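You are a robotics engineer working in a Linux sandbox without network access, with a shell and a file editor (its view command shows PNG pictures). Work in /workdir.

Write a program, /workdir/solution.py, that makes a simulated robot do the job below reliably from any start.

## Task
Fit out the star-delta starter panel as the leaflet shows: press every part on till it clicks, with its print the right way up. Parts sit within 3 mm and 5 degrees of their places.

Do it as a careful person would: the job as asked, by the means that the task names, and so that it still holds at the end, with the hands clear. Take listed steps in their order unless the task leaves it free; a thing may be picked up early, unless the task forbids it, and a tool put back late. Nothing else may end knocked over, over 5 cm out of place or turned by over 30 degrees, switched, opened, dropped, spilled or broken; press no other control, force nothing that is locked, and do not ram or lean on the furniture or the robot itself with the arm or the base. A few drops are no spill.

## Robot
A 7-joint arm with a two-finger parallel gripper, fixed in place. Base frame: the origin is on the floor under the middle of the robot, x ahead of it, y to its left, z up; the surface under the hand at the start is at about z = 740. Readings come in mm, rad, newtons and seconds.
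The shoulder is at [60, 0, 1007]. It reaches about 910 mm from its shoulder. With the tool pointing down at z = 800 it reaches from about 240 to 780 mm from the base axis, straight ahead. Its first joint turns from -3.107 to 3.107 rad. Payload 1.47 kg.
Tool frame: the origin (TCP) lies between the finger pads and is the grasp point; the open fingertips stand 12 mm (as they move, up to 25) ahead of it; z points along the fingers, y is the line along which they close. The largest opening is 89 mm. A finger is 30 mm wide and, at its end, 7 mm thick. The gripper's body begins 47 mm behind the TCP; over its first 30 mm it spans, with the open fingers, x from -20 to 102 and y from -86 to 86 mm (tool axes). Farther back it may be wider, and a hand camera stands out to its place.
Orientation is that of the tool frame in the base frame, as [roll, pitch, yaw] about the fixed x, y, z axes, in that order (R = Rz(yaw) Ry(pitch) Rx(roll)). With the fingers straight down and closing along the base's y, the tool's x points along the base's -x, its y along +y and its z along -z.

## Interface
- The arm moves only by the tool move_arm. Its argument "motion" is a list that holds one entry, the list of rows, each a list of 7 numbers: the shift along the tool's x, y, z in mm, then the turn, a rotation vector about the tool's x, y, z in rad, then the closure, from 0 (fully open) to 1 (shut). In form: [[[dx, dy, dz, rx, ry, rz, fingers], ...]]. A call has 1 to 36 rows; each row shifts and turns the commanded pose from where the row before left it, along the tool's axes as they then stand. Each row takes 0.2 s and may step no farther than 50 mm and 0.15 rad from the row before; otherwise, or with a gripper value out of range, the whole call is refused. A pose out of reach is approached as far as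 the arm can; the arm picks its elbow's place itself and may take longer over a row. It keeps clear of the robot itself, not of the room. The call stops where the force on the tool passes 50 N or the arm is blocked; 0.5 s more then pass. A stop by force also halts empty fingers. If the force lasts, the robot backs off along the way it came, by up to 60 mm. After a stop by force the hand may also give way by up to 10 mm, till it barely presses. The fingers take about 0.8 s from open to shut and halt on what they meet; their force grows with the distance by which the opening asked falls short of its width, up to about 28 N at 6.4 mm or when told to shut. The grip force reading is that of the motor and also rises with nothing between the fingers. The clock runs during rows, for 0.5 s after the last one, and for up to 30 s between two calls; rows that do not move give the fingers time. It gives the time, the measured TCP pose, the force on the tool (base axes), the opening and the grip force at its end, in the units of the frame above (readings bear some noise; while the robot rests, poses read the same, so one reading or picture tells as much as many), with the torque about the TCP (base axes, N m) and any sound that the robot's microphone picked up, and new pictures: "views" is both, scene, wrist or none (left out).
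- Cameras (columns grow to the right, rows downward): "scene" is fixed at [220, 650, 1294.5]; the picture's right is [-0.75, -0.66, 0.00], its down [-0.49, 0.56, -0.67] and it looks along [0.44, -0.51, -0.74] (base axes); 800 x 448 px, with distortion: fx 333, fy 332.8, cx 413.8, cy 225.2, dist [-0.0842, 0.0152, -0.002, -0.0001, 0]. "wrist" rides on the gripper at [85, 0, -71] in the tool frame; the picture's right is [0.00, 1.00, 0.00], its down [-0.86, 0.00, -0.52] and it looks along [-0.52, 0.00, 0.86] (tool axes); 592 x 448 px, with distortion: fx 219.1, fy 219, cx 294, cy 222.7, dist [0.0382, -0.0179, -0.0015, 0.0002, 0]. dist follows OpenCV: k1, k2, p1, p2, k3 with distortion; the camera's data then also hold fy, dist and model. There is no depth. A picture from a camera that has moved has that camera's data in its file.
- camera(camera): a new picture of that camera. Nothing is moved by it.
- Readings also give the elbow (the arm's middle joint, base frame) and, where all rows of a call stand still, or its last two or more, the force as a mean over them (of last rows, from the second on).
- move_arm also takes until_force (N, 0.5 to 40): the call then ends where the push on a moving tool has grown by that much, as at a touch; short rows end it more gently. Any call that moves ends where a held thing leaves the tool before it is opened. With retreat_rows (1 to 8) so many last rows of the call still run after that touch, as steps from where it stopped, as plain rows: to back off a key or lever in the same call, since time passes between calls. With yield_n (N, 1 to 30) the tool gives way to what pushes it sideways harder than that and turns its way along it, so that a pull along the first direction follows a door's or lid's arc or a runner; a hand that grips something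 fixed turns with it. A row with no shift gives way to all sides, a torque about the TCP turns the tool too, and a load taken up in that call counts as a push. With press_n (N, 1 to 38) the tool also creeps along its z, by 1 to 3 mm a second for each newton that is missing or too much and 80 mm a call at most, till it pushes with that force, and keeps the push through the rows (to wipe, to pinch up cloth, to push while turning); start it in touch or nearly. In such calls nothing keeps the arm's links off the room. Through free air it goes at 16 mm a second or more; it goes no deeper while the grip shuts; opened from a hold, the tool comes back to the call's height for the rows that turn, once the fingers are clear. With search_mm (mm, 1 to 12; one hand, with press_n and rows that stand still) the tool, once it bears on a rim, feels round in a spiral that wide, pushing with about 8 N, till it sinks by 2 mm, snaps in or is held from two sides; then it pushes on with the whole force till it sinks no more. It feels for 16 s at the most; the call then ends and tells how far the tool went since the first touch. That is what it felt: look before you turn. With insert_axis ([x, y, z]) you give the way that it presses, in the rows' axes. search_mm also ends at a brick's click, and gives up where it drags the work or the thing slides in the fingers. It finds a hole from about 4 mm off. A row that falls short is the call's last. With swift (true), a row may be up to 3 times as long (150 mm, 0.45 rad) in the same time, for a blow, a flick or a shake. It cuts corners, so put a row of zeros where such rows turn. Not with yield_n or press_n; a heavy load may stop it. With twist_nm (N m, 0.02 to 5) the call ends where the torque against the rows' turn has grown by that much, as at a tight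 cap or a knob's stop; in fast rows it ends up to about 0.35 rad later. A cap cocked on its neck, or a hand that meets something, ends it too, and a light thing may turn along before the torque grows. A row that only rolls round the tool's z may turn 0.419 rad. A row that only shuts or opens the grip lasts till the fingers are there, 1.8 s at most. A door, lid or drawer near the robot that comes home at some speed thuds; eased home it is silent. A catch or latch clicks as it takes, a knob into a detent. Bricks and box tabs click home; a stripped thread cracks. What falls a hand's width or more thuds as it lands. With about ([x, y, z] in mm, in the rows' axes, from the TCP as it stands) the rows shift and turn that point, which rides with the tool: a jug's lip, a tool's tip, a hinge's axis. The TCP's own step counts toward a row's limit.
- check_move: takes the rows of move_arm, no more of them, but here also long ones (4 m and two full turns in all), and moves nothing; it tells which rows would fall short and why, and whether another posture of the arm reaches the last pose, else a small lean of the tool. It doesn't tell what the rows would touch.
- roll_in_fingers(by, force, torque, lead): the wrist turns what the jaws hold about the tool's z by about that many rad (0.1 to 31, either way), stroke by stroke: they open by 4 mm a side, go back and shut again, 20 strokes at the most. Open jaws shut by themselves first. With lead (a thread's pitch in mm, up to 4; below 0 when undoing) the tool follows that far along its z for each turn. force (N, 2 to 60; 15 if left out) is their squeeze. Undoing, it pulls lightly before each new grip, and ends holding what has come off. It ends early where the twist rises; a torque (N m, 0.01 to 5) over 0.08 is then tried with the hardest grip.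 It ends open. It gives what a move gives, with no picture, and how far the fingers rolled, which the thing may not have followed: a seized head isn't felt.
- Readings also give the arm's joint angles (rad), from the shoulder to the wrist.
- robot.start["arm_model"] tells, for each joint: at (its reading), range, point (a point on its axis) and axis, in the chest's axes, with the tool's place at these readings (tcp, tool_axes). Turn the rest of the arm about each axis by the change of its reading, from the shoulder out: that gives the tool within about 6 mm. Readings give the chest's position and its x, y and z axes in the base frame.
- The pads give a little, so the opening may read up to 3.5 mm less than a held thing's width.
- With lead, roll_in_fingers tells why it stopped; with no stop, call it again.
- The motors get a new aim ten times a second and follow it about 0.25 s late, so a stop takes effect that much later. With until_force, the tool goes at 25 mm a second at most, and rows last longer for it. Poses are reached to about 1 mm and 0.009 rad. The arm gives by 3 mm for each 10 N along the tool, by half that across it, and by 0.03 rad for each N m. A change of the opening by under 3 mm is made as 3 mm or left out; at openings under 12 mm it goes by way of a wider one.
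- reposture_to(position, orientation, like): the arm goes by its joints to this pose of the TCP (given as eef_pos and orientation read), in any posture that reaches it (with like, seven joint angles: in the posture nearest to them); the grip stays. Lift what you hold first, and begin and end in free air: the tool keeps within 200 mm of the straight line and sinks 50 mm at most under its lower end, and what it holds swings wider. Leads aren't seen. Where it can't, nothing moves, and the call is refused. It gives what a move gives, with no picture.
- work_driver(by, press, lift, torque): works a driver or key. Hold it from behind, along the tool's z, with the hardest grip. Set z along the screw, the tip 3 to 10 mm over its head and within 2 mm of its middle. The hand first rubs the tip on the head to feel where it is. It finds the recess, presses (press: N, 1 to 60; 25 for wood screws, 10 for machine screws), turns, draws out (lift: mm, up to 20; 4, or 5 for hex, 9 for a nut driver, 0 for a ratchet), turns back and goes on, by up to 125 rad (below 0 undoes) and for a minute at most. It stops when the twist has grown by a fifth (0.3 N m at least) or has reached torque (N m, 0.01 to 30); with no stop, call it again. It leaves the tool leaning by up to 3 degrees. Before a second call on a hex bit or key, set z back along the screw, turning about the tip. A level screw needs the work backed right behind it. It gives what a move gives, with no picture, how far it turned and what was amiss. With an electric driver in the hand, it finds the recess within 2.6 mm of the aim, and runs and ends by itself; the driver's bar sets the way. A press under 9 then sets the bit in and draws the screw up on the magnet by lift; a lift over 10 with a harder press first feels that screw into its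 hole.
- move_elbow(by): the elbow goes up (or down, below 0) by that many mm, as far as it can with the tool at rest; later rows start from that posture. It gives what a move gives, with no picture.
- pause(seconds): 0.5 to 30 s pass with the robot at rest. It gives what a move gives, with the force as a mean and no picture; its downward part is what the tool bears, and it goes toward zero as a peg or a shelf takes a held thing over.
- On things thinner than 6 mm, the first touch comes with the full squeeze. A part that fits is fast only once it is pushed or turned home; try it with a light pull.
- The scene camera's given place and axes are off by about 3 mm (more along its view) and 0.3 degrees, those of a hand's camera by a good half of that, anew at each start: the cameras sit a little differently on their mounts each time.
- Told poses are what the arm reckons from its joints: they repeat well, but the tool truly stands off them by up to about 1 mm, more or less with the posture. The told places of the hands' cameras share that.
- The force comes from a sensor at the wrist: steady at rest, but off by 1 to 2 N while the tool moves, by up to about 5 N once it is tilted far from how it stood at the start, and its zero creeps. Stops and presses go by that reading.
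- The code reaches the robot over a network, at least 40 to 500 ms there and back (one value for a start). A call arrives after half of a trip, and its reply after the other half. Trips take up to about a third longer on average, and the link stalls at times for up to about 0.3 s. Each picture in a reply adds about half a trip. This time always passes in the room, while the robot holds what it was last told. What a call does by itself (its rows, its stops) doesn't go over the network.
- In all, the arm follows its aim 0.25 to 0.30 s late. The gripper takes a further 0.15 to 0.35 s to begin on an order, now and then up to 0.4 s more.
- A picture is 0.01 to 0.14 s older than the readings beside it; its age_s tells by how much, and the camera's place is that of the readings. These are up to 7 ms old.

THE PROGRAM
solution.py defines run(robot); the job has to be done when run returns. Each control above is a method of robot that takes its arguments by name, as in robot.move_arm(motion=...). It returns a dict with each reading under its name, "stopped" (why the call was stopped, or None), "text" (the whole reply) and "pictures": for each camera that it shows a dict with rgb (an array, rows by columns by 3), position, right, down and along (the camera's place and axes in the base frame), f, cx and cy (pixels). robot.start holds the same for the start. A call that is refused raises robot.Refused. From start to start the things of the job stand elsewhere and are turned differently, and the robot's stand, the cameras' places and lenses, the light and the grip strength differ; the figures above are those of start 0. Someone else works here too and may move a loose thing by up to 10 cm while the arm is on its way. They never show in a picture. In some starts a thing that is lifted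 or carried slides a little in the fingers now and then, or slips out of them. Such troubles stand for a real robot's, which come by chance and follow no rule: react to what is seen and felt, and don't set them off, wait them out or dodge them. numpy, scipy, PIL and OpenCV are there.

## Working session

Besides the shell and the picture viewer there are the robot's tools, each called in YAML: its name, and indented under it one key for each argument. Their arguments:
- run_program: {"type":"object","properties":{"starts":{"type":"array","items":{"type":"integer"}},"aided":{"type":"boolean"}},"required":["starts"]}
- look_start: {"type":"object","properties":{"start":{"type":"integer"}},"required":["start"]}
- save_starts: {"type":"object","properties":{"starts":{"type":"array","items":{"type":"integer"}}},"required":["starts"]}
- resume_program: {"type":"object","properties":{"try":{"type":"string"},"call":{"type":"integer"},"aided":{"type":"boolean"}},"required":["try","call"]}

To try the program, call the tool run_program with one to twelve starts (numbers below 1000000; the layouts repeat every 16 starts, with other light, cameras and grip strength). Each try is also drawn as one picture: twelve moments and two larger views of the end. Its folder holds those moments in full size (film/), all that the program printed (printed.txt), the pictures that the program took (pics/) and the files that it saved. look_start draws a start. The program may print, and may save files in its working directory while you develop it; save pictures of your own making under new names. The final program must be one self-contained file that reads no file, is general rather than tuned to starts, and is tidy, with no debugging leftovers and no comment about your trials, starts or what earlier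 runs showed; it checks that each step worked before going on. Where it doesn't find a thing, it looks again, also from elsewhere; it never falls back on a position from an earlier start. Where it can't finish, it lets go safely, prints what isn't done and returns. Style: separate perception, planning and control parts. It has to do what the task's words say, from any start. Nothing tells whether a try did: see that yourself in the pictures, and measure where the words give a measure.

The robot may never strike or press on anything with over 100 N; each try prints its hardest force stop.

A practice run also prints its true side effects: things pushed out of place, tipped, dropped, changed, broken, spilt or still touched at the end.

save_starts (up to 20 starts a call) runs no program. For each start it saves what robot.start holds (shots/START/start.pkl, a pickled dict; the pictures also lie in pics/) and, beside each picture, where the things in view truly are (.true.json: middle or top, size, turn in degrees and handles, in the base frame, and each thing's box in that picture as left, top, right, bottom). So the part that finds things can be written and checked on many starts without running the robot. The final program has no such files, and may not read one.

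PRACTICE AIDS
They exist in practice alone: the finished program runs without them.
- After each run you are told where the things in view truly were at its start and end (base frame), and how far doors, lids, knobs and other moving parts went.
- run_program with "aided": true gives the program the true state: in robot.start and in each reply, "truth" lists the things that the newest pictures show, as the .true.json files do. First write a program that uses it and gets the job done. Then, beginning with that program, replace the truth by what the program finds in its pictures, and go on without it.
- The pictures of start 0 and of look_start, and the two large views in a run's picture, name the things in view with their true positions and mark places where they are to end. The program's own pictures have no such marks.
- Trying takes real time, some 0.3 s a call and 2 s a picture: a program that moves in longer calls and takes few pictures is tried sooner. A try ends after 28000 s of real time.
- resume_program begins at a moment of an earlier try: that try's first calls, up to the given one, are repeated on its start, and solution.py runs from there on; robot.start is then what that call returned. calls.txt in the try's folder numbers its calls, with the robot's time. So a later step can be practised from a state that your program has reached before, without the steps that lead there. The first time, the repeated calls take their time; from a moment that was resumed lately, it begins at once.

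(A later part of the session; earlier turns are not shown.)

```bash
cd /workdir && cat src/46_planner.py src/44_grasps.py
```

```text
# ======================================================================
# Planning: where to take a part, where to put it, and the way there
# ======================================================================

HOVER = 85.0
LONGEST_STRETCH = 644.0
JOINT_MARGINS = np.array([0.2, 0.15, 0.2, 0.12, 0.2, 0.15, 0.2])
TRAVEL_CLEARANCE = 20.0
STRAY_HEIGHT = 60.0
LONGEST_DROP = 10.0
WORKING_RADII = (290.0, 660.0)
# The directions of a part that may end upward when it is put down, best first.
RESTS = ([Z], [X, -X], [Y, -Y, -Z])
# Detours: by how much the hand rises first, and how far it is then drawn in toward the robot.
DETOURS = ((0, 0), (30, 0), (60, 0), (100, 0), (150, 0), (100, 0.35), (100, 0.7), (150, 1))


@dataclass
class Hold:
    """A part and the tool's pose in its frame.

    up is the part's direction that is to be up when it is put down, away from the point keep_off.
    """
    part: Part
    frame: np.ndarray
    width: float
    opening: float
    up: np.ndarray = None
    keep_off: np.ndarray = None
    mounts: bool = False
    landmarks: Landmarks = None

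    def settle(self, tool, gap):
        """Takes on the tool's pose once the fingers have shut. Flat pads square and centre the part."""
        error = inverse(self.part.pose @ self.frame) @ tool
        if self.square:
            error = shift(error[0, 3], 0, error[2, 3]) @ turn(Y * turn_vector(error))
        else:
            self.width = round(gap)
        self.frame = self.frame @ error

    @property
    def square(self):
        """Whether the pads lie flat on two faces."""
        return np.abs(self.frame[:3, 1]).max() > 0.99

    @property
    def for_mounting(self):
        """Whether the fingers come from the part's top, as they have to for pressing it on."""
        return (self.frame[2, 2] < -np.cos(0.1) and abs(self.frame[1, 1]) > 0.9
                and abs(self.width - self.part.width) < 1
                and abs(self.frame[2, 3] - tip_reach(self.width) - self.part.tip_height) < 6)

    @property
    def boxes(self):
        """The hand with the part in it, in the tool frame."""
        corners = np.array([carry(inverse(self.frame), mesh(*corners.T)) for corners in self.part.shape.boxes])
        return np.concatenate([hand_boxes(self.width), np.stack([corners.min(1), corners.max(1)], 1)])


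def crowding(gaps):
    return np.where(gaps < 0, np.inf, 0.9 * (1 - np.maximum(gaps, 0) / AMPLE) ** 2)


class Planner:
    def __init__(self, chain, scene):
        self.chain, self.scene = chain, scene
        self.failures = []

    def room(self, without=None):
        return Room([ROBOT_FOOT, *self.scene.obstacles(without)])

    def future(self, without):
        """The other parts as they will stand on the panel."""
        return [Thing(part.name, part.shape, part.place) for part in self.scene.parts
                if part is not without and part.host is self.scene.panel]

    def shun(self, tool):
        """Notes a tool pose at which something went wrong, so that others are preferred."""
        self.failures.append(tool)

    @contextlib.contextmanager
    def shunning(self, tool):
        """Shuns a tool pose if a mishap comes about on the way to it."""
        try:
            yield
        except Mishap:
            self.shun(tool)
            raise

    def is_shunned(self, tools):
        """For each pose: how often something went wrong there."""
        counts = np.zeros(len(tools))
        for failure in self.failures:
            counts += ((np.linalg.norm((tools - failure)[:, :3, 3], axis=1) < 30)
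                       & ((tools * failure)[:, :3, :3].sum((1, 2)) > 2.8))
        return counts

    def strain(self, tools, room):
        """How awkward it is for the arm to come straight down to each pose; endless where it can't."""
        above, met = self.chain.plain_postures(raised(tools, HOVER))
        joints, also_met = self.chain.solve(tools, above, 10)
        costs, able = np.zeros(len(tools)), met & also_met & (np.abs(joints - above).max(1) < 0.7)
        for postures in (above, joints):
            places, points, _ = self.chain.place(postures)
            margin = (np.minimum(postures - self.chain.low, self.chain.high - postures) - JOINT_MARGINS).min(1)
            stretch = np.linalg.norm(points[:, 5] - SHOULDER, axis=1)
            gaps = room.arm_clearance(places, points)
            able &= (margin > 0) & (stretch < LONGEST_STRETCH) & (gaps > 5)
            costs += (0.4 * np.maximum(0.5 - margin, 0) + np.maximum(stretch - 610, 0) / 120
                      + np.maximum(35 - gaps, 0) / 100 + 0.1 * np.abs(postures[:, 2]))
        return np.where(able, costs + self.is_shunned(tools), np.inf)

    @staticmethod
    def hand_costs(tools, hold, room):
        """How crowded the hand is at each pose, both open and shut."""
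        return crowding(np.minimum(*(room.clearance(tools, hand_boxes(gap)) for gap in (hold.width, hold.opening))))

    def picks(self, part, place, families, room):
        """The best hold of each family that the arm can take on the part at a place, as (cost, hold), best first."""
        itself = Room([Thing("", part.shape, place, 0)])
        found = []
        for grasps in families:
            tools = place @ grasps.frames
            costs = grasps.costs + self.hand_costs(tools, grasps, room)
            costs[itself.clearance(tools, hand_boxes(grasps.opening), 3) < 1.5] = np.inf
            costs[bottoms(tools, hand_boxes(grasps.width)) < BENCH_Z + 1] = np.inf
            if np.isfinite(costs.min()):
                found.append((costs.min(), Hold(part, grasps.frames[costs.argmin()], grasps.width, grasps.opening)))
        if not found:
            return []
        strains = self.strain(np.array([place @ hold.frame for _, hold in found]), room)
        return sorted(((cost + strain, hold) for (cost, hold), strain in zip(found, strains) if np.isfinite(strain)),
                      key=lambda pick: pick[0])

    def seat_grasps(self, part, room):
        """The mounting holds, with the costs that they have at the part's seat."""
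        for grasps in mounting_grasps(part):
            tools = part.place @ grasps.frames
            gaps = np.minimum(*(room.clearance(tools, hand_boxes(gap)) for gap in (grasps.width, grasps.opening)))
            grasps.costs += 0.2 * crowding(gaps) + self.strain(tools, room)
            yield grasps

    def next_picks(self, part, place, room):
        """The picks that get on with a part at a place: to mount it if it stands, else to stand it up."""
        if place[2, 2] > 0.98:
            return self.picks(part, place, self.seat_grasps(part, room), room)
        return self.picks(part, place, moving_grasps(part.shape, [place[2, :3], Z]), room)

    def free_spots(self, near, room, count=24):
        """Roomy places on the bench, those near a point first."""
        bench = self.scene.bench
        points = carry(bench.pose, mesh(*(spaced(60 - half, half - 60, 20) for half in bench.shape.most[:2]), (5,)))
        points = points[(radius_of(points) > WORKING_RADII[0]) & (radius_of(points) < WORKING_RADII[1])]
        merit = np.minimum(room.distances(points).min(1), 85) - 0.04 * np.linalg.norm(points - near, axis=1)
        for failure in self.failures:
            merit -= 40 * (np.linalg.norm(points[:, :2] - failure[:2, 3], axis=1) < 70)
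        spots = []
        while len(spots) < count and np.isfinite(merit.max()):
            spots.append(points[merit.argmax()])
            merit[np.linalg.norm(points - spots[-1], axis=1) < 35] = -np.inf
        return spots

    def put(self, hold):
        """The cost of the best place to put a held part down, and that place; endless if it is a dead end.

        A part that is moved out of its turn keeps off a point, and off the room that the other parts will need.
        """
        part, rotation = hold.part, facing_up(hold.up)
        room = self.room(without=part)
        spots = self.free_spots(part.middle, room)
        if hold.keep_off is not None:
            room = Room([ROBOT_FOOT, *self.scene.obstacles(part), *self.future(part)])
            spots = [spot for spot in self.free_spots(part.middle, room, 40)
                     if np.linalg.norm(spot - hold.keep_off) > 140]
        turns = [turn(Z * angle)[:3, :3] @ rotation for angle in np.radians(np.arange(0, 360, 22.5))]
        places = np.array([resting(part.shape, each, spot) for spot in spots for each in turns]).reshape(-1, 4, 4)
        drop = max(0.0, BENCH_Z + 1 - bottoms(places[:1] @ hold.frame, hand_boxes(hold.width)).min(initial=np.inf))
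        places = raised(places, drop)
        tools = places @ hold.frame
        way = np.linalg.norm(places[:, :3, 3] - part.middle, axis=1)
        way += np.linalg.norm(places[:, :3, 3] - self.scene.panel.pose[:3, 3], axis=1)
        costs = (self.hand_costs(tools, hold, room) + way / 1500
                 + crowding((room.clearance(places, part.shape.boxes, 3 * AMPLE + 4) - 4) / 3))
        order = np.argsort(costs)[:min(80, np.isfinite(costs).sum())]
        if len(order) == 0 or drop > LONGEST_DROP:
            return np.inf, None
        costs, places = costs[order] + self.strain(tools[order], room), places[order]
        order = np.argsort(costs)[:min(8, np.isfinite(costs).sum())]
        for index in order:
            if hold.up[2] < -0.5 or self.next_picks(part, raised(places[index], -drop), room):
                return costs[index], places[index]
        return np.inf, places[order[0]] if len(order) else None

    def place_for(self, hold):
        """Where to put a part that is in the hand: the planned way up, or else as it has come to sit."""
        toward_wrist = -hold.frame[:3, 2]
        sides = sorted(itertools.chain(*RESTS), key=lambda side: -side @ toward_wrist)
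        for hold.up in (hold.up, *sides[:2], toward_wrist):
            _, place = self.put(hold)
            if place is not None:
                return place
        return None

    def hold_to_move(self, part, keep_off=None):
        """A hold by which the part can be stood up, or else be brought to a better place."""
        room, now = self.room(without=part), part.pose[2, :3]
        same = np.round(now) if np.abs(now).max() > 0.98 else None
        tiers = [[(up, moving_grasps(part.shape, [now, up])) for up in ups] for ups in RESTS]
        if same is not None:
            tiers.append([(same, skewed(moving_grasps(part.shape, [now]), part.shape, now, angle))
                          for angle in (0.3, -0.3)])
        for tier in tiers:
            plans = []
            for up, families in tier:
                for cost, hold in self.picks(part, part.pose, families, room):
                    if len(plans) >= 3 or plans and cost + 0.4 > min(total for total, _ in plans):
                        break
                    hold.up, hold.keep_off = up, keep_off
                    put_cost, _ = self.put(hold)
                    if np.isfinite(put_cost):
                        plans.append((cost + put_cost, hold))
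            if plans:
                return min(plans, key=lambda plan: plan[0])[1]
        return None

    def next_hold(self, part):
        """The hold that gets on with a part: to mount it, to move it, or to move a neighbour out of its way."""
        for _, hold in self.next_picks(part, part.pose, self.room(without=part)) if part.upright else []:
            hold.up, hold.mounts = Z, True
            return hold
        neighbours = sorted((other for other in self.scene.loose if other is not part),
                            key=lambda other: np.linalg.norm(other.middle - part.middle))
        holds = itertools.chain([self.hold_to_move(part)],
                                (self.hold_to_move(other, part.middle) for other in neighbours[:3]))
        return next((hold for hold in holds if hold is not None), None)

    def would_be_cut_off(self, part):
        """Whether the hand could no longer get at a part once the panel is full."""
        room = Room([ROBOT_FOOT, self.scene.panel, *self.future(part)])
        return not (self.next_picks(part, part.pose, room)
                    or self.picks(part, part.pose, moving_grasps(part.shape, [part.pose[2, :3]]), room))

    def is_clear(self, hold, place):
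        """Whether there is room for the hand while it holds the part at a place."""
        tool = (place @ hold.frame)[None]
        return (np.isfinite(self.hand_costs(tool, hold, self.room(without=hold.part))[0])
                and bottoms(tool, hand_boxes(hold.width))[0] > BENCH_Z + 0.5)

    def route(self, joints, goal, boxes, room):
        """Tool poses that lead from a posture to a goal, and the posture to be taken there."""
        end, met = self.chain.plain_postures(goal[None])
        if not met[0]:
            return None
        ends = np.array([joints, end[0]])
        tools = self.chain.place(ends)[0]
        hubs = np.array([[0, -0.25, 0, 1.75, 0, 1.6, 0.0]] * 2)
        hubs[:, 0], hubs[:, 6] = bearing_of(tools[:, :3, 3]), ends[:, 6]
        options = []
        for lift, share in DETOURS:
            tops = self.chain.solve(raised(tools, lift), ends, 12)[0]
            inner = tops + share * (hubs - tops)
            gap = self._least_gap([tops[0], *inner, tops[1]], boxes, room)
            options.append((gap, [ends[0], tops[0], *inner, tops[1], ends[1]]))
            if gap >= TRAVEL_CLEARANCE:
                break
        gap, knots = max(options, key=lambda option: option[0])
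        return ([*self.chain.place(self._postures(knots, 1))[0][1:-1], goal], end[0]) if gap > 0 else None

    def swing(self, joints, goal, boxes, room):
        """For going to a goal by the joints: how far to rise first, and the posture that far above the goal."""
        tool = self.chain.place(joints[None])[0]
        for lift in (0, 50, 100, 160):
            start, able = self.chain.solve(raised(tool, lift), joints[None], 12)
            end, met = self.chain.plain_postures(raised(goal[None], lift))
            if able[0] and met[0] and self._least_gap(np.linspace(start[0], end[0], 4), boxes, room) > 8:
                return lift, end[0]
        return 0, None

    def _least_gap(self, knots, boxes, room):
        """The least gap on the way through some postures, also to loose parts that stand where none is known."""
        places, points, _ = self.chain.place(np.concatenate([self._postures(knots, 0.5), knots]))
        return min(room.clearance(places, boxes, TRAVEL_CLEARANCE).min(), room.arm_clearance(places, points).min(),
                   bottoms(places, boxes).min() - BENCH_Z - STRAY_HEIGHT)

    def _postures(self, knots, rows):
        """Postures on straight lines through the knots, about so many rows of motion apart."""
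        fine = np.concatenate([np.linspace(*pair, 16) for pair in itertools.pairwise(knots)])
        tools = self.chain.place(fine)[0]
        steps = [max(np.linalg.norm((first - second)[:3, 3]) / 40, turn_angle(first, second) / 0.125)
                 for first, second in itertools.pairwise(tools)]
        lengths = np.r_[0, np.cumsum(steps)]
        marks = np.linspace(0, lengths[-1], int(lengths[-1] / rows) + 2)
        return np.column_stack([np.interp(marks, lengths, column) for column in fine.T])


# ======================================================================
# Planning: ways to hold a part
# ======================================================================

FINGER_PLAY = 6.0
WIDEST_HOLD = 81.0
MOST_TILT = np.radians(62)
TIP_CLEARANCE = 2.0
WEIGHT_PER_VOLUME = 1.7e-5
PAD_FRICTION = 40.0


@dataclass
class Grasps:
    """Holds with one width and one direction: tool poses in the part's frame, and how poor each is."""
    frames: np.ndarray
    width: float
    costs: np.ndarray

    @property
    def opening(self):
        return min(self.width + 2 * FINGER_PLAY, FULL_OPENING)

    def only(self, chosen):
        return Grasps(self.frames[chosen], self.width, self.costs[chosen])


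def mounting_grasps(part):
    """From straight above, in the middle or with the pads aside to miss a close neighbour."""
    height = part.tip_height + 0.7 + tip_reach(part.width)
    for heading in (0, np.pi):
        frames = np.array([pointing_down((aside, 0, height), heading) for aside in (0, 8.5, -8.5)])
        yield Grasps(frames, part.width, np.array([0.0, 0.3, 0.3]))


def pad_grasps(shape, axis, rotation):
    """All holds of a shape with the tool so turned in its frame that the fingers close along an axis."""
    step = 2.0
    points, enter, leave = shape.columns(axis, step)
    xs, zs = points @ rotation[:, 0], points @ rotation[:, 2]
    middles = np.arange(xs.min(), xs.max(), step)[:, None]
    tips = np.arange(zs.min() + 6, zs.min() + 54, step)[:, None]
    pad_x, pad_z = np.abs(xs - middles) < PAD_HALF_WIDTH - 1.5, (zs < tips - 1) & (zs > tips - PAD_LENGTH + 3)
    near_x, near_z = np.abs(xs - middles) < PAD_HALF_WIDTH + 3.5, zs < tips + 3.5
    for low, high in np.unique(np.c_[enter, leave], axis=0):
        face = np.float64((enter == low) & (leave == high))
        wider = np.float64((enter < low) | (leave > high))
        count, sum_x, sum_z, squares = ((pad_x * face * term) @ pad_z.T for term in (1, xs, zs, xs ** 2 + zs ** 2))
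        across, deep = np.nonzero((count * step ** 2 >= 60) & ((near_x * wider) @ near_z.T == 0))
        if high - low > WIDEST_HOLD or len(across) == 0:
            continue
        count, sum_x, sum_z, squares = (term[across, deep] for term in (count, sum_x, sum_z, squares))
        touch = np.c_[sum_x, sum_z] / count[:, None]
        spread = np.sqrt(squares / count - (touch ** 2).sum(1))
        lever = np.linalg.norm(touch - shape.centroid @ rotation[:, [0, 2]], axis=1)
        twist = WEIGHT_PER_VOLUME * shape.volumes.sum() * lever / (PAD_FRICTION * spread)
        costs = 2.5 * twist + 8 / np.sqrt(count * step ** 2) + 0.03 * max(0.0, high - low - 70) + 0.4 * (axis == 2)
        frames = np.tile(pose(rotation), (len(costs), 1, 1))
        frames[:, :3, 3] = (middles[across] * rotation[:, 0] + (tips[deep] - tip_reach(high - low)) * rotation[:, 2]
                            + (low + high) / 2 * np.eye(3)[axis])
        yield Grasps(frames, float(high - low), costs)


def moving_grasps(shape, ups):
    """Holds that leave the hand clear of the bench while the shape rests with any of these directions up."""
    ups = np.array(ups)
    for axis in np.flatnonzero(np.abs(ups).max(0) < 0.5):
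        closing, first = np.eye(3)[axis], np.eye(3)[axis - 1]
        for angle, side in itertools.product(np.radians(np.arange(0, 360, 10)), (1, -1)):
            ahead = turn(closing * angle)[:3, :3] @ first
            tilts = np.arccos(np.clip(-ups @ ahead, -1, 1))
            if tilts.max() > MOST_TILT:
                continue
            rotation = np.column_stack([np.cross(side * closing, ahead), side * closing, ahead])
            for grasps in pad_grasps(shape, axis, rotation):
                rests = [resting(shape, facing_up(up), (0, 0)) for up in ups]
                heights = [bottoms(rest @ grasps.frames, hand_boxes(grasps.width)) for rest in rests]
                grasps.costs += 0.3 * ((tilts / MOST_TILT) ** 4).sum()
                grasps = thinned(grasps.only(np.min(heights, 0) > BENCH_Z + TIP_CLEARANCE))
                if len(grasps.costs):
                    yield grasps


def skewed(families, shape, up, angle):
    """The holds turned about the upward direction, so that the pads take the shape by two corners."""
    for grasps in families:
        frames = shift(*2 * up) @ turned_about(grasps.frames, shape.middle, up * angle)
        closing = frames[0, :3, 1]
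        span = shape.corners @ closing
        frames[:, :3, 3] += np.outer((span.min() + span.max()) / 2 - frames[:, :3, 3] @ closing, closing)
        if np.ptp(span) < WIDEST_HOLD:
            yield Grasps(frames, round(float(np.ptp(span)), 1), grasps.costs)


def facing_up(direction):
    """The shortest turn that brings a direction upward."""
    return Rotation.align_vectors([Z], [direction])[0].as_matrix()


def thinned(grasps, spacing=6.0):
    """The best hold of each small cell."""
    order = np.argsort(grasps.costs)
    _, firsts = np.unique(np.floor(grasps.frames[order, :3, 3] / spacing), axis=0, return_index=True)
    return grasps.only(order[firsts])
```

```bash
cd /workdir && cat src/20_view.py src/22_match.py src/24_scene.py
```

```text
# ======================================================================
# Perception: pictures
# ======================================================================

# Colours are judged with the mat brought to this colour, as log brightness,
# log red over green and log blue over green. Each paint has a mean and a
# spread for a face that looks up; an upright face is darker.
MAT_COLOUR = np.array([77.0, 120.0, 100.0])
PAINT_COLOURS = {
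    MAT: ((4.58, -0.41, -0.17), (0.22, 0.06, 0.05)),
    GREEN: ((4.40, -1.15, -0.57), (0.25, 0.22, 0.10)),
    RED: ((4.35, 1.15, -0.10), (0.25, 0.25, 0.10)),
    ORANGE: ((4.80, 0.41, -0.72), (0.22, 0.07, 0.22)),
    YELLOW: ((4.78, 0.15, -1.45), (0.25, 0.06, 0.25)),
    BLUE: ((4.55, -0.50, 0.52), (0.25, 0.14, 0.13)),
    BLACK: ((3.92, -0.08, -0.03), (0.20, 0.09, 0.07)),
    SLATE: ((4.62, -0.05, -0.02), (0.16, 0.06, 0.05)),
    GREY: ((5.06, -0.05, 0.00), (0.13, 0.05, 0.04)),
    WHITE: ((5.40, -0.02, -0.02), (0.12, 0.05, 0.04)),
    CREAM: ((5.24, 0.01, -0.10), (0.14, 0.05, 0.04)),
}
SIDE_SHADE, SIDE_SPREAD = 0.37, 1.4
CODE_LOW, CODE_HIGH = np.array([3.0, -1.6, -1.8]), np.array([5.8, 1.5, 0.9])
CODE_COUNTS = np.array([24, 56, 48])
NEAREST, FAR_AWAY = 35.0, 5000.0
FAINT_EDGE = 0.25


def likeness_table():
    """For each paint, lit or in shade, and each colour code: from 0 (unlike) to 1 (like)."""
    colours = mesh(*[low + (np.arange(count) + 0.5) * (high - low) / count
                     for low, high, count in zip(CODE_LOW, CODE_HIGH, CODE_COUNTS)])
    table = np.ones((MIXED + 1, 2, len(colours)), np.float32)
    for paint, (mean, spread) in PAINT_COLOURS.items():
        for side in (0, 1):
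            offsets = (colours - mean + (side * SIDE_SHADE, 0, 0)) / spread
            offsets[:, 0] /= SIDE_SPREAD ** side
            table[paint, side] = 1 / (1 + ((offsets ** 2).sum(1) / 9) ** 2)
    table[MIXED] = 1 - table[MAT, 0]
    return table


LIKENESS = likeness_table()


class View:
    """One picture of the hand camera, free of distortion, and what is expected in it."""

    def __init__(self, picture, tool, opening, mount, gain):
        rotation = np.array([picture["right"], picture["down"], picture["along"]], float).T
        self.told = pose(Rotation.from_matrix(rotation).as_matrix(), picture["position"])
        self.tool = tool
        self.lens = np.array([[picture["f"], 0, picture["cx"]],
                              [0, picture.get("fy", picture["f"]), picture["cy"]], [0, 0, 1.0]])
        self.height, self.width = picture["rgb"].shape[:2]
        maps = cv2.initUndistortRectifyMap(self.lens, np.array(picture.get("dist", [0.0] * 5), float),
                                           None, self.lens, (self.width, self.height), cv2.CV_32FC1)
        self.rgb = cv2.remap(np.ascontiguousarray(picture["rgb"][..., :3]), *maps,
                             cv2.INTER_CUBIC, borderMode=cv2.BORDER_REPLICATE)
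        self.set_mount(mount)
        self.hand_depth = self._hand_depth(opening)
        self.hand_depth[(maps[0] < 2) | (maps[0] > self.width - 3) | (maps[1] < 2) | (maps[1] > self.height - 3)] = 0
        self.hand_depth[[0, -1]] = self.hand_depth[:, [0, -1]] = 0
        self.gain = self._mat_gain(gain)
        self.codes = self._colour_codes()
        self.expect([])

    def set_mount(self, mount):
        self.frame = self.told @ mount
        self.eye = self.frame[:3, 3]
        self.matrix = self.lens @ inverse(self.frame)[:3]

    def _hand_depth(self, opening):
        """How far off the hand's own parts are at each pixel, with a rim round them."""
        depth = np.full((self.height, self.width), FAR_AWAY, np.float32)
        for spans in [*finger_spans(opening), ((-22, 24), (-60, 60), (-60, -45))]:
            for window, hit, distance, _ in self._box_hits(self.tool, *np.transpose(spans)):
                depth[window][hit] = np.minimum(distance, depth[window])[hit]
        return np.float16(np.where(depth < FAR_AWAY, depth, cv2.erode(depth, np.ones((7, 7), np.uint8))))

    def _mat_gain(self, former):
        """The gains that bring the mat to its standard colour; the former ones where it is not seen."""
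        colours = self.rgb[::3, ::3][self.hand_depth[::3, ::3] == FAR_AWAY].astype(float)
        red, green, blue = colours.T
        mat = colours[(green > 1.25 * red) & (green < 2.2 * red) & (green > 1.06 * blue) & (green < 1.45 * blue)]
        return MAT_COLOUR / np.median(mat, 0) if len(mat) > 300 else former

    def _colour_codes(self):
        logs = np.log(cv2.GaussianBlur(self.rgb.astype(np.float32), (3, 3), 0.6) * np.float32(self.gain) + 10)
        colours = np.stack([logs.mean(2), logs[..., 0] - logs[..., 1], logs[..., 2] - logs[..., 1]], 2)
        cells = np.clip((colours - CODE_LOW) / (CODE_HIGH - CODE_LOW) * CODE_COUNTS, 0, CODE_COUNTS - 1)
        return np.ravel_multi_index(cells.astype(int).transpose(2, 0, 1), CODE_COUNTS).astype(np.uint16)

    def _slopes(self):
        """At each pixel: the colour's squared slope as a vector of doubled direction, and its size."""
        image = cv2.GaussianBlur(np.sqrt(self.rgb * np.float32(self.gain)), (0, 0), 0.7)
        across, down = (cv2.Sobel(image, cv2.CV_32F, *order, scale=1 / 8) for order in ((1, 0), (0, 1)))
        first, mixed, second = ((one * two).sum(2) for one, two in ((across, across), (across, down), (down, down)))
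        return np.dstack([first - second, 2 * mixed]), first + second

    @cached_property
    def grain(self):
        """At each pixel: the doubled direction of the normal of an edge near it; short where there is none."""
        directions, sizes = (cv2.GaussianBlur(field, (0, 0), 0.7) for field in self._slopes())
        return np.float16(directions / (sizes + FAINT_EDGE ** 2)[..., None])

    def ridges(self):
        """The same, but long only on the very middle of an edge."""
        directions, sizes = self._slopes()
        peaks = sum(cv2.dilate(sizes, np.ones((width, width), np.uint8)) for width in (3, 5)) / 2
        return directions / (peaks + FAINT_EDGE ** 2)[..., None]

    def on_edges(self, points, outward):
        """How well points lie on edges that run across these directions, from -1 to 1."""
        across, down = unit((outward @ self.frame[:3, :3])[:, :2]).T
        grain = self.grain[self.cells(self.project(points))]
        return grain[..., 0] * np.float32(across ** 2 - down ** 2) + grain[..., 1] * np.float32(2 * across * down)

    def expect(self, things):
        """Draws known things: their depth at each pixel, and how well they explain its colour."""
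        depth = np.full((self.height, self.width), FAR_AWAY, np.float32)
        paint, side = np.full(depth.shape, MIXED, np.uint8), np.zeros(depth.shape, np.uint8)
        for thing in things:
            shape = thing.shape
            for low, high, colour, extra in zip(shape.low, shape.high, shape.paint, shape.flat * PRINT_THICKNESS):
                for window, hit, distance, face in self._box_hits(thing.pose, low - extra, high + extra):
                    hit &= distance < depth[window]
                    depth[window][hit], paint[window][hit] = distance[hit], colour
                    side[window][hit] = np.abs(thing.pose[2, face[hit]]) < 0.5
        self.explained = LIKENESS[paint, side, self.codes].astype(np.float16)
        self.plain = paint != MIXED
        self.depth = np.minimum(np.float16(depth), self.hand_depth)

    def _box_hits(self, frame, low, high):
        """If a box is in view: its part of the picture, the pixels whose rays hit it, where, and on which axis."""
        corners = carry(frame, mesh(*zip(low, high)))
        pixels = self.project(corners)
        start = np.clip(pixels.min(0), 0, (self.width, self.height)).astype(int)
        end = np.clip(pixels.max(0) + 2, 0, (self.width, self.height)).astype(int)
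        if (end <= start).any() or self.distances(corners).max() < 1:
            return
        across, down = (np.float32((np.arange(start[k], end[k]) - self.lens[k, 2]) / self.lens[k, k]) for k in (0, 1))
        enters, leaves = [], []
        for (right, lower, along, eye), least, most in zip(np.float32(inverse(frame) @ self.frame), low, high):
            rays = right * across + (lower * down[:, None] + along)
            rays[rays == 0] = 1e-7
            first, second = np.float32(least - eye) / rays, np.float32(most - eye) / rays
            enters.append(np.minimum(first, second))
            leaves.append(np.maximum(first, second))
        enter = np.maximum.reduce(enters)
        face = (enters[1] == enter) + 2 * ((enters[2] == enter) & (enters[1] != enter))
        yield np.s_[start[1]:end[1], start[0]:end[0]], (enter <= np.minimum.reduce(leaves)) & (enter > 0), enter, face

    def project(self, points):
        scaled = points @ self.matrix[:, :3].T + self.matrix[:, 3]
        return scaled[..., :2] / np.maximum(scaled[..., 2:], 1.0)

    def distances(self, points):
        return (points - self.eye) @ self.frame[:3, 2]

    def cells(self, pixels):
        """Indices of pixels; those outside the picture fall on its blind border."""
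        columns = np.clip(pixels[..., 0] + 0.5, 0, self.width - 1).astype(int)
        return np.clip(pixels[..., 1] + 0.5, 0, self.height - 1).astype(int), columns

    def shows(self, points, margin=3.0):
        """Whether points are in the picture and not behind the hand or an expected thing."""
        distances = self.distances(points)
        return (distances > NEAREST) & (self.depth[self.cells(self.project(points))] > distances - margin)

    def colours(self, pixels):
        pixels = pixels.astype(np.float32)
        return cv2.remap(self.rgb.astype(np.float32), pixels[..., 0], pixels[..., 1],
                         cv2.INTER_LINEAR, borderMode=cv2.BORDER_REPLICATE) * self.gain


# ======================================================================
# Perception: matching a shape by its colours, roughly
# ======================================================================

COVER_COST = 0.15


def face_samples(shape, frames, view):
    """For each pose and face sample: its area toward the eye, whether it shows, its pixel, and its likeness."""
    frames = np.float32(frames).reshape(-1, 4, 4)
    eyes = ((view.eye - frames[:, :3, 3])[:, None] @ frames[:, :3, :3])[:, 0]
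    facing = eyes @ shape.face_normal.T - (shape.face_point * shape.face_normal).sum(1)
    facing /= np.linalg.norm(eyes - shape.middle, axis=1)[:, None]
    used = facing.max(0) > 0
    points = np.float32(np.c_[shape.face_point[used], np.ones(used.sum())])
    scaled = np.float32(view.matrix) @ frames @ points.T
    distance = np.maximum(scaled[:, 2], 1)
    cells = (np.clip(scaled[:, 1] / distance + 0.5, 0, view.height - 1).astype(np.int32) * view.width
             + np.clip(scaled[:, 0] / distance + 0.5, 0, view.width - 1).astype(np.int32))
    sides = np.abs(shape.face_normal[used] @ frames[0, 2, :3]) < 0.5
    like = LIKENESS.take((2 * shape.face_paint[used] + sides) * LIKENESS.shape[2] + view.codes.take(cells))
    shown = (view.depth.take(cells) > distance - 3) & (distance > NEAREST)
    return np.maximum(facing[:, used], 0) * shape.face_area[used], shown, cells, like


def shown_share(shape, frame, view):
    areas, shown, _, _ = face_samples(shape, frame, view)
    return float((areas * shown).sum() / areas.sum())


def likeness(shape, frames, view):
    """For each pose: how much the picture has the shape's colours where it shows, from 0 to 1."""
    areas, shown, _, like = face_samples(shape, frames, view)
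    return (areas * shown * like).sum(1) / ((areas * shown).sum(1) + 20)


def match(shape, frames, views):
    """For each pose: how much better the shape explains the views than what is expected there.

    Gives that gain and the area seen, both in square mm as a mean over the views.
    """
    gain, area = np.zeros(len(frames)), np.zeros(len(frames))
    for view in views:
        areas, shown, cells, like = face_samples(shape, frames, view)
        areas *= shown
        gain += (areas * (like - view.explained.take(cells) - COVER_COST)).sum(1)
        area += areas.sum(1)
    return gain / max(len(views), 1), area / max(len(views), 1)


def slid(frame, pivot, moves):
    """The frame moved on the bench by each (x, y, turn about a pivot)."""
    cosine, sine = np.cos(moves[:, 2]), np.sin(moves[:, 2])
    changes = np.tile(np.eye(4), (len(moves), 1, 1))
    changes[:, :2, :2] = np.stack([cosine, -sine, sine, cosine], 1).reshape(-1, 2, 2)
    changes[:, :2, 3] = pivot[:2] - changes[:, :2, :2] @ pivot[:2] + moves[:, :2]
    return changes @ frame


def best_of(shape, frame, moves, views):
    """The best matching of these moves of the frame on the bench, and its gain."""
    frames = slid(frame, carry(frame, shape.middle), moves)
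    gains = np.concatenate([match(shape, frames[k:k + 200], views)[0] for k in range(0, len(frames), 200)])
    return frames[gains.argmax()], float(gains.max())


def climb(shape, frame, views, step=5.0):
    """Slides and turns the shape on the bench, in ever finer steps, while it matches better."""
    moves = mesh(*[(0, -1, 1)] * 3) * (1, 1, 1.3 / shape.radius)
    for _ in range(16):
        former = frame
        frame, gain = best_of(shape, frame, step * moves, views)
        if np.allclose(frame, former):
            step /= 2
            if step < 0.8:
                break
    return frame, gain


def resting(shape, rotation, place, height=BENCH_Z):
    """The pose of a shape, so turned, that rests at a height with its middle over a place."""
    middle = rotation @ shape.middle
    return pose(rotation, (place[0] - middle[0], place[1] - middle[1],
                           height - (shape.corners @ rotation[2]).min()))


def views_of(point, views, count=4):
    """The nearest views that show a point."""
    showing = [view for view in views if view.shows(point + mesh((-15, 15), (-15, 15), (0,)), 30).all()]
    return sorted(showing, key=lambda view: np.linalg.norm(view.eye - point))[:count]


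# ======================================================================
# Perception: fitting a shape to its edges, finely
# ======================================================================

ON_BENCH = np.array([20.0, 20.0, 1e-3, 1e-5, 1e-5, 0.5])
EDGE_NOISE = 2.0


def outline(shape, frame, view):
    """The shape's outlines and print borders that the view shows.

    Gives their points, and the outward normals of the planes through edge and
    eye, in the base frame.
    """
    eye = carry(inverse(frame), view.eye)
    sight = unit(eye - shape.edge_point)
    first, second = (sight * shape.edge_first).sum(1), (sight * shape.edge_second).sum(1)
    flat = shape.flat[shape.edge_box]
    index = np.flatnonzero(np.where(flat, first > 0.25, first * second < 0))
    one, two, flat = shape.edge_first[index], shape.edge_second[index], flat[index, None]
    outward = unit(np.cross(np.cross(one, two), sight[index]))
    outward *= np.sign((outward * np.where(flat, two, one + two)).sum(1))[:, None]
    cut = np.where(((outward * (one - two)).sum(1) < 0)[:, None], one, two)
    points = shape.edge_point[index] - np.where(flat, 0, shape.edge_bevel[index, None] * cut)
    clear = ~shape.hides(shape.edge_point[index] + 0.3 * np.where(flat, one, outward), eye)
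    points, outward = carry(frame, points), outward @ frame[:3, :3].T
    two_pixels = 2 * view.distances(points)[:, None] / view.lens[0, 0] * outward
    clear &= view.shows(points + two_pixels, 12) & view.shows(points - two_pixels, 12)
    return points[clear], outward[clear]


def edge_offsets(view, points, outward, reach):
    """How far outward of each point the picture has an edge (px), px per mm, and how clear it is."""
    pixels = view.project(points)
    normal = unit((outward @ view.frame[:3, :3])[:, :2])
    scale = ((view.project(points + 0.1 * outward) - pixels) * normal).sum(1) / 0.1
    steps = np.arange(-reach - 1.5, reach + 1.6, 0.5)
    line = pixels[:, None] + steps[None, :, None] * normal[:, None]
    along = normal[:, None, ::-1] * [1, -1]
    profile = view.colours(np.concatenate([line - along, line, line + along]))
    profile = profile.reshape(3, len(points), len(steps), 3).mean(0)
    slope = np.linalg.norm(profile[:, 2:] - profile[:, :-2], axis=2)
    steps = steps[1:-1]
    peak = (slope[:, 1:-1] >= slope[:, :-2]) & (slope[:, 1:-1] >= slope[:, 2:])
    merit = peak * np.sqrt(slope[:, 1:-1]) * np.exp(-0.5 * (steps[1:-1] / reach) ** 2)
    best = merit.argmax(1) + 1
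    before, top, after = (slope[np.arange(len(points)), best + k] for k in (-1, 0, 1))
    found = steps[best] + 0.25 * (before - after) / np.minimum(before - 2 * top + after, -1e-3)
    clarity = (merit.max(1) > 0) * top ** 2 / (top ** 2 + 12.0 ** 2)
    return np.clip(found, -reach - 1, reach + 1), scale, clarity


def edge_equations(shape, frame, view, reach, pivot):
    """Per edge sample: px per unit of shift and of turn about a pivot, the offset, and a weight."""
    points, outward = outline(shape, frame, view)
    if len(points) == 0:
        return np.zeros((0, 6)), np.zeros(0), np.zeros(0)
    offsets, scale, clarity = edge_offsets(view, points, outward, reach)
    clarity *= view.on_edges(points + (offsets / scale)[:, None] * outward, outward) > 0.2
    slopes = np.hstack([outward, np.cross(points - pivot, outward)]) * scale[:, None]
    return slopes, offsets, clarity / (1 + (offsets / (0.35 * reach)) ** 2) ** 2 / EDGE_NOISE ** 2


def fit_edges(shape, frame, views, spread=ON_BENCH, axes=np.eye(3), reaches=(4, 3, 2, 2)):
    """The pose that best fits the edges, and the share of the outline that lies on an edge.

    spread tells how far the pose may be off, as shifts along the axes and turns about them.
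    """
    basis = np.kron(np.eye(2), axes) * spread
    total, share = np.zeros(6), 0.0
    for reach in reaches:
        pivot = carry(frame, shape.middle)
        equations = [edge_equations(shape, frame, view, reach, pivot) for view in views]
        slopes, offsets, weights = (np.concatenate(column) for column in zip(*equations))
        slopes = slopes @ basis
        change = np.linalg.solve(slopes.T @ (slopes * weights[:, None]) + np.eye(6),
                                 slopes.T @ (weights * offsets) - total)
        total += change
        move = basis @ change
        frame = shift(*move[:3]) @ turned_about(frame, pivot, move[3:])
        share = float(((np.abs(offsets) < 1.2) & (weights > 0.01)).sum() / max(len(offsets), 20))
    return frame, share


def fit_widely(shape, frame, views, axes, reach, swing, spread):
    """Fits a shape that may have moved by reach in the plane of the first two axes, and turned by swing in it.

    Gives the best pose and its merit.
    """
    step = 1.7 * max(min(view.distances(frame[:3, 3]) for view in views), 2 * NEAREST) / views[0].lens[0, 0]
    offsets, angles = spaced(-reach, reach, step), spaced(-swing, swing, 1.6 * step / shape.radius)
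    shifts = mesh(offsets, offsets) @ axes[:, :2].T
    turned = [turned_about(frame, carry(frame, shape.middle), angle * axes[:, 2]) for angle in angles]
    scores = np.zeros((len(turned), len(shifts)))
    for (score, each), view in itertools.product(zip(scores, turned), views):
        points, outward = (column[::2] for column in outline(shape, each, view))
        score += view.on_edges(points + shifts[:, None], outward).sum(1) / (len(points) + 8)
    peaks = ndimage.maximum_filter(scores.reshape(len(angles), len(offsets), -1), 5).reshape(scores.shape) == scores
    best = np.unravel_index(np.argsort(-scores * peaks, axis=None)[:5], scores.shape)
    starts = [frame] + [shift(*shifts[column]) @ turned[row] for row, column in zip(*best)]
    fits = [fit_edges(shape, start, views, spread, axes, (3, 2, 2)) for start in starts]
    return max(((each, merit(shape, each, share, views)) for each, share in fits), key=lambda fit: fit[1])


def displacement(shape, first, second):
    """How far the shape's corners move at most from one pose to another."""
    return float(np.linalg.norm(carry(first, shape.corners) - carry(second, shape.corners), axis=1).max())


def merit(shape, frame, share, views):
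    """How well a fitted pose agrees with the views by outline and colour, from 0 to 1."""
    return 0.6 * share + 0.4 * float(np.mean([likeness(shape, frame, view) for view in views]))


# ======================================================================
# Perception: the scene
# ======================================================================

MAP_STEP = 4.0
MAP_X, MAP_Y = np.arange(-450, 1150, MAP_STEP), np.arange(-1100, 1100, MAP_STEP)
MOUNT_SPREAD = np.array([2.0, 2.0, 3.0, 0.004, 0.004, 0.004])


def paint_map(views, paint, height):
    """How much each cell of the bench looks like a paint at that height, as a mean over the views."""
    points = mesh(MAP_X, MAP_Y, (height,))
    total, count = np.zeros(len(points)), np.zeros(len(points))
    for view in views:
        shown = np.flatnonzero(view.shows(points))
        total[shown] += LIKENESS[paint, 0][view.codes[view.cells(view.project(points[shown]))]]
        count[shown] += 1
    return (total / np.maximum(count, 1)).reshape(len(MAP_X), len(MAP_Y))


def find_bench(views):
    """The green mat, as a rectangle."""
    mat = ndimage.binary_opening(paint_map(views, MAT, BENCH_Z) > 0.5, iterations=2)
    labels, _ = ndimage.label(mat)
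    rows, columns = np.nonzero(mat & (np.bincount(labels.ravel())[labels] > 2000))
    if len(rows) == 0:
        return None
    middle, size, degrees = cv2.minAreaRect(np.float32(np.c_[MAP_X[rows], MAP_Y[columns]]))
    return Thing("bench", Shape([box(MAT, *size, (-30, 0))], edge_step=200),
                 shift(*middle, BENCH_Z) @ turn(Z * np.radians(degrees)))


def find_panel(shape, views):
    """The panel's pose, searched round the place with the most orange: its dividers."""
    orange = ndimage.uniform_filter(paint_map(views, ORANGE, BENCH_Z + 18), 60)
    row, column = np.unravel_index(ndimage.gaussian_filter(orange, 10).argmax(), orange.shape)
    frame = shift(MAP_X[row], MAP_Y[column], BENCH_Z)
    views = views_of(frame[:3, 3], views, 3)
    offsets = np.arange(-60, 61, 20)
    frame, _ = best_of(shape, frame, mesh(offsets, offsets, np.radians(np.arange(0, 180, 9))), views)
    frame, _ = max((climb(shape, frame @ turn(Z * flip), views, 8) for flip in (0, np.pi)), key=lambda f: f[1])
    frame, share = fit_edges(shape, frame, views)
    return frame if share > 0.3 else None


def fit_mount(panel, views, mount):
    """Fits the panel's pose together with the camera's place on the hand, and gives the latter."""
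    spread = np.r_[20, 20, 0.3, 1e-3, 1e-3, 0.1, MOUNT_SPREAD]
    for reach in (5, 4, 3, 2, 2):
        pivot = panel.pose[:3, 3]
        prior = np.r_[0, 0, pivot[2] - BENCH_Z, np.cross(Z, panel.pose[:3, 2])[:2], 0,
                      mount[:3, 3], turn_vector(mount)]
        normal, pull = np.diag(spread ** -2), -prior / spread ** 2
        for view in views:
            slopes, offsets, weights = edge_equations(panel.shape, panel.pose, view, reach, pivot)
            shifts, turns = slopes[:, :3], slopes[:, 3:] + np.cross(pivot - view.eye, slopes[:, :3])
            slopes = np.hstack([slopes, -shifts @ view.frame[:3, :3], -turns @ view.frame[:3, :3]])
            normal += slopes.T @ (slopes * weights[:, None])
            pull += slopes.T @ (weights * offsets)
        change = np.linalg.solve(normal, pull)
        panel.pose = shift(*change[:3]) @ turned_about(panel.pose, pivot, change[3:6])
        mount = mount @ shift(*change[6:9]) @ turn(change[9:])
        for view in views:
            view.set_mount(mount)
    return mount


def find_leaflet(panel, views):
    """The sheet and the foot of the leaflet, which stands behind the panel."""
    frame = panel.pose @ shift(y=260) @ LEAFLET_LEAN
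    views = [view for view in views if match(LEAFLET_SHEET, frame[None], [view])[1][0] > 8000]
    offsets = np.arange(-150, 151, 30)
    frame, _ = best_of(LEAFLET_SHEET, frame, mesh(offsets, offsets, np.radians(np.arange(-20, 21, 8))), views)
    frame, _ = climb(LEAFLET_SHEET, frame, views, 12)
    frame, _ = fit_edges(LEAFLET_SHEET, frame, views, reaches=(6, 4, 3))
    return [Thing("leaflet", LEAFLET_SHEET, frame, 4),
            Thing("leaflet's foot", LEAFLET_FOOT, frame @ inverse(LEAFLET_LEAN), 2)]


def odd_spots(bench, views):
    """The middles of patches of the bench where all views show something other than what is expected."""
    points = mesh(MAP_X, MAP_Y, (BENCH_Z + 7,))
    inside = np.flatnonzero((np.abs(carry(inverse(bench.pose), points)[:, :2]) < bench.shape.most[:2] - 4).all(1))
    best, count = np.zeros(len(points)), np.zeros(len(points))
    for view in views:
        shown = inside[view.shows(points[inside], 12)]
        cells = view.cells(view.project(points[shown]))
        best[shown] = np.maximum(best[shown], view.explained[cells] * view.plain[cells])
        count[shown] += view.plain[cells]
    odd = ((best < 0.4) & (count > 0)).reshape(len(MAP_X), len(MAP_Y))
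    depth = ndimage.gaussian_filter(ndimage.distance_transform_edt(ndimage.binary_closing(odd)), 1.2)
    spots = []
    while depth.max() > 1.1 and len(spots) < 40:
        row, column = np.unravel_index(depth.argmax(), depth.shape)
        spots.append(np.array([MAP_X[row], MAP_Y[column], BENCH_Z + 15]))
        depth[np.hypot((MAP_X - MAP_X[row])[:, None], MAP_Y - MAP_Y[column]) < 50] = 0
    return spots


def guesses_at(spot, shapes, views):
    """For each shape, its best pose on the bench near a spot and the gain of that pose."""
    places = np.array([(0, 0), (9, 0), (-9, 0), (0, 9), (0, -9)])
    moves = np.array([(x, y, angle) for x, y in places for angle in np.radians(np.arange(0, 360, 20))])
    rough = [(shape, *best_of(shape, resting(shape, rest, spot), moves, views))
             for shape in shapes for rest in shape.rests]
    highest = max(gain for _, _, gain in rough)
    guesses = {shape: (None, 0.0) for shape in shapes}
    for shape, frame, gain in rough:
        if gain > max(0.55 * highest, 0):
            frame, gain = climb(shape, frame, views)
            flipped = frame @ turn(Z * np.pi)
            flipped = resting(shape, flipped[:3, :3], carry(frame, shape.middle))
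            guesses[shape] = max(guesses[shape], (frame, gain), best_of(shape, flipped, np.zeros((1, 3)), views),
                                 key=lambda guess: guess[1])
    return guesses


def agreement(thing, views):
    """How well the thing explains the views, from about 0.8 where it is to -1 over bare mat."""
    gain, area = match(thing.shape, thing.pose[None], views)
    return float(gain[0] / max(area[0], 100))


def find_parts(lost, known, views):
    """Gives poses to the lost parts that the views show. The first known thing is the bench."""
    for view in views:
        view.expect(known)
    shapes = list(dict.fromkeys(part.shape for part in lost))
    spots = [(spot, views_of(spot, views)) for spot in odd_spots(known[0], views)]
    guesses = [guesses_at(spot, shapes, near) for spot, near in spots]
    gains = np.array([[guess[part.shape][1] for guess in guesses] for part in lost]).reshape(len(lost), -1)
    pairs = sorted(zip(*linear_sum_assignment(gains, maximize=True)), key=lambda pair: -gains[pair])
    found = []
    for row, column in pairs:
        part, near = lost[row], spots[column][1]
        frame, _ = guesses[column][part.shape]
        if frame is None or agreement(Thing("", part.shape, frame), near) < 0.2:
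            continue
        points = carry(frame, part.shape.face_point)
        if any(other.shape.distance(carry(inverse(other.pose), points)).min() < -4 for other in found):
            continue
        part.pose, _ = fit_edges(part.shape, frame, near, reaches=(2.5, 2, 2))
        found.append(part)
    return found
```

```bash
cd /workdir && grep -h -E "PRESSED (plug|aux|top)" runs/011_start*/log.txt; cat dev/sub.py dev/show.sh; cat src/00_head.py | sed -n 1,123p
```

```text
#484 1166s PRESSED plug-in relay False touch 7.6 8:6.1 S10:6.8 14:5.1 21:3.4 off [-1.4 -1.   4.7] [ 1.1 -1.2 -0.3]
#494 1186s PRESSED plug-in relay True touch 8.2 8:6.0 S10:6.4 14:5.1 21:3.6 28:-0.1 off [-0.6 -1.2  0.2] [1.4 0.2 1. ]
#525 1270s PRESSED plug-in timer True touch 7.4 8:5.8 S10:4.0 14:3.8 21:0.2 off [-0.9 -0.   0.3] [ 0.4 -0.2 -0.5]
#591 1441s PRESSED auxiliary block True touch 4.0 8:1.7 14:1.5 21:0.5 off [ 0.6 -0.6  0.3] [0.2 1.1 0.2]
#555 1283s PRESSED plug-in relay True touch 6.8 8:5.6 S10:6.2 14:3.8 21:-0.1 off [-0.3  0.8 -0. ] [ 0.1 -0.4  0. ]
#600 1404s PRESSED plug-in timer True touch 7.1 8:5.6 S10:5.6 14:4.8 21:3.1 28:-0.6 off [-1.   0.4 -0.5] [ 0.7  0.3 -0.2]
#647 1506s PRESSED auxiliary block True touch 1.2 8:1.1 14:0.6 21:-0.3 off [-1.4 -0.5  0. ] [0.7 0.1 0.1]
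#581 1364s PRESSED plug-in relay True touch 7.9 8:5.7 S10:6.3 14:4.6 21:3.0 28:-0.5 off [-0.  -1.2 -0.4] [1.3 0.4 0.4]
#615 1460s PRESSED plug-in timer True touch 8.1 8:5.9 S10:4.1 14:3.7 21:0.3 off [ 0.3 -0.9  0.4] [0.8 0.1 0.9]
#654 1553s PRESSED auxiliary block True touch 2.3 8:1.8 14:1.6 21:1.3 28:0.4 off [ 0.2 -0.7  0.7] [ 0.6 -0.2 -0.1]
#544 1239s PRESSED plug-in relay True touch 7.1 8:5.3 S10:3.6 14:3.0 21:-0.6 off [ 0.6  0.7 -0.6] [ 0.3 -0.3  0.6]
#588 1339s PRESSED plug-in timer True touch 6.6 8:5.8 S10:3.5 14:3.4 21:0.8 off [-0.5 -1.3  0.8] [ 2.9 -0.2 -0.4]
#617 1397s PRESSED auxiliary block True touch 1.6 8:1.5 14:1.5 21:0.5 off [-1.6 -0.2  0.5] [ 0.6 -0.2  0. ]
#519 1210s PRESSED plug-in relay False touch 6.7 8:5.7 S10:6.1 14:5.1 21:3.4 off [-2.1 -3.1  3.8] [ 3.2 -2.6  0.1]
#529 1232s PRESSED plug-in relay True touch 7.4 8:5.6 S10:6.1 14:5.2 21:3.5 28:0.1 off [ 0.1 -2.7  0.2] [3.2 0.6 0.5]
#563 1318s PRESSED plug-in timer True touch 7.8 8:6.0 S10:5.6 14:5.1 21:3.0 28:0.1 off [ 0.9 -1.7  0.2] [ 1.6 -0.   0.1]
#582 1364s PRESSED auxiliary block True touch 4.5 8:1.7 14:1.7 21:1.5 28:0.5 off [ 1.2 -1.9  0.9] [ 1.   0.1 -0.1]
def sub(f,a,b,n=1):
    f='/workdir/src/'+[x for x in __import__('os').listdir('/workdir/src') if x.startswith(f)][0]
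    s=open(f).read(); assert a in s,(f,a); open(f,'w').write(s.replace(a,b,n))
#!/bin/sh
grep -v '^#[0-9]* [0-9]*s     ' /workdir/runs/$1/log.txt | cut -c1-${2:-170}
"""Fits out the star-delta starter panel.

The hand camera surveys the bench. Box models of the panel and the parts are
matched to the pictures. Parts that lie over are stood up, and each part is
then pressed into its seat in the order of the leaflet's steps.

Units are mm, rad and N. Poses are 4 x 4 matrices in the base frame. A part's
own frame has x along the rail, y up its print and z out of the panel, with
the origin in the middle of its underside.
"""
import contextlib
import itertools
from dataclasses import dataclass
from functools import cache, cached_property

import cv2
import numpy as np
from PIL import Image, ImageDraw, ImageFont
from scipy import ndimage
from scipy.optimize import linear_sum_assignment
from scipy.spatial import ConvexHull
from scipy.spatial.transform import Rotation

cv2.setNumThreads(1)

BENCH_Z = 740.0
SHOULDER = np.array([60.0, 0.0, 1007.0])
X, Y, Z = np.eye(3)


# ======================================================================
# Geometry
# ======================================================================

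def pose(rotation=None, position=(0.0, 0.0, 0.0)):
    out = np.eye(4)
    if rotation is not None:
        out[:3, :3] = rotation
    out[:3, 3] = position
    return out


def shift(x=0.0, y=0.0, z=0.0):
    return pose(None, (x, y, z))


def raised(frames, height):
    return shift(z=height) @ frames


def turn(vector):
    """The pose that turns by a rotation vector."""
    return pose(cv2.Rodrigues(np.asarray(vector, float))[0])


def inverse(frame):
    rotation = frame[:3, :3].T
    return pose(rotation, -rotation @ frame[:3, 3])


def carry(frame, points):
    return points @ frame[:3, :3].T + frame[:3, 3]


def turn_vector(rotation):
    return Rotation.from_matrix(rotation[:3, :3]).as_rotvec()


def turn_angle(first, second):
    cosine = (np.sum(first[:3, :3] * second[:3, :3]) - 1) / 2
    return float(np.arccos(np.clip(cosine, -1, 1)))


def turned_about(frame, point, vector):
    """The frame turned by a rotation vector about a point, both in its parent's axes."""
    return shift(*point) @ turn(vector) @ shift(*-np.asarray(point)) @ frame


def blend(first, second, share):
    """The pose part of the way from first to second, straight and by the shortest turn."""
    out = first @ turn(share * turn_vector(first[:3, :3].T @ second[:3, :3]))
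    out[:3, 3] = first[:3, 3] + share * (second[:3, 3] - first[:3, 3])
    return out


def between(first, second, step, angle):
    """Evenly spaced poses after first, up to second."""
    distance = np.linalg.norm(second[:3, 3] - first[:3, 3])
    count = max(1, int(np.ceil(max(distance / step, turn_angle(first, second) / angle))))
    return [blend(first, second, k / count) for k in range(1, count + 1)]


def unit(vectors):
    return vectors / np.maximum(np.linalg.norm(vectors, axis=-1, keepdims=True), 1e-9)


def bearing_of(points):
    """The direction, seen from above, in which points lie from the arm's shoulder."""
    return np.arctan2(points[..., 1] - SHOULDER[1], points[..., 0] - SHOULDER[0])


def radius_of(points):
    return np.linalg.norm(points[..., :2] - SHOULDER[:2], axis=-1)


def pointing_down(position, heading, tilt=0.0):
    """The tool pose with the camera's side toward a heading, and the fingers tilted that way."""
    return shift(*position) @ turn(Z * heading) @ turn(-Y * tilt) @ turn(X * np.pi)


def wrapped(angle):
    return (angle + np.pi) % (2 * np.pi) - np.pi


def spaced(low, high, step):
    """The middles of equal cells, about step wide, from low to high."""
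    count = max(1, int(round((high - low) / step)))
    return low + (np.arange(count) + 0.5) * (high - low) / count


def mesh(*axes):
    return np.stack(np.meshgrid(*axes, indexing="ij"), -1).reshape(-1, len(axes))
```

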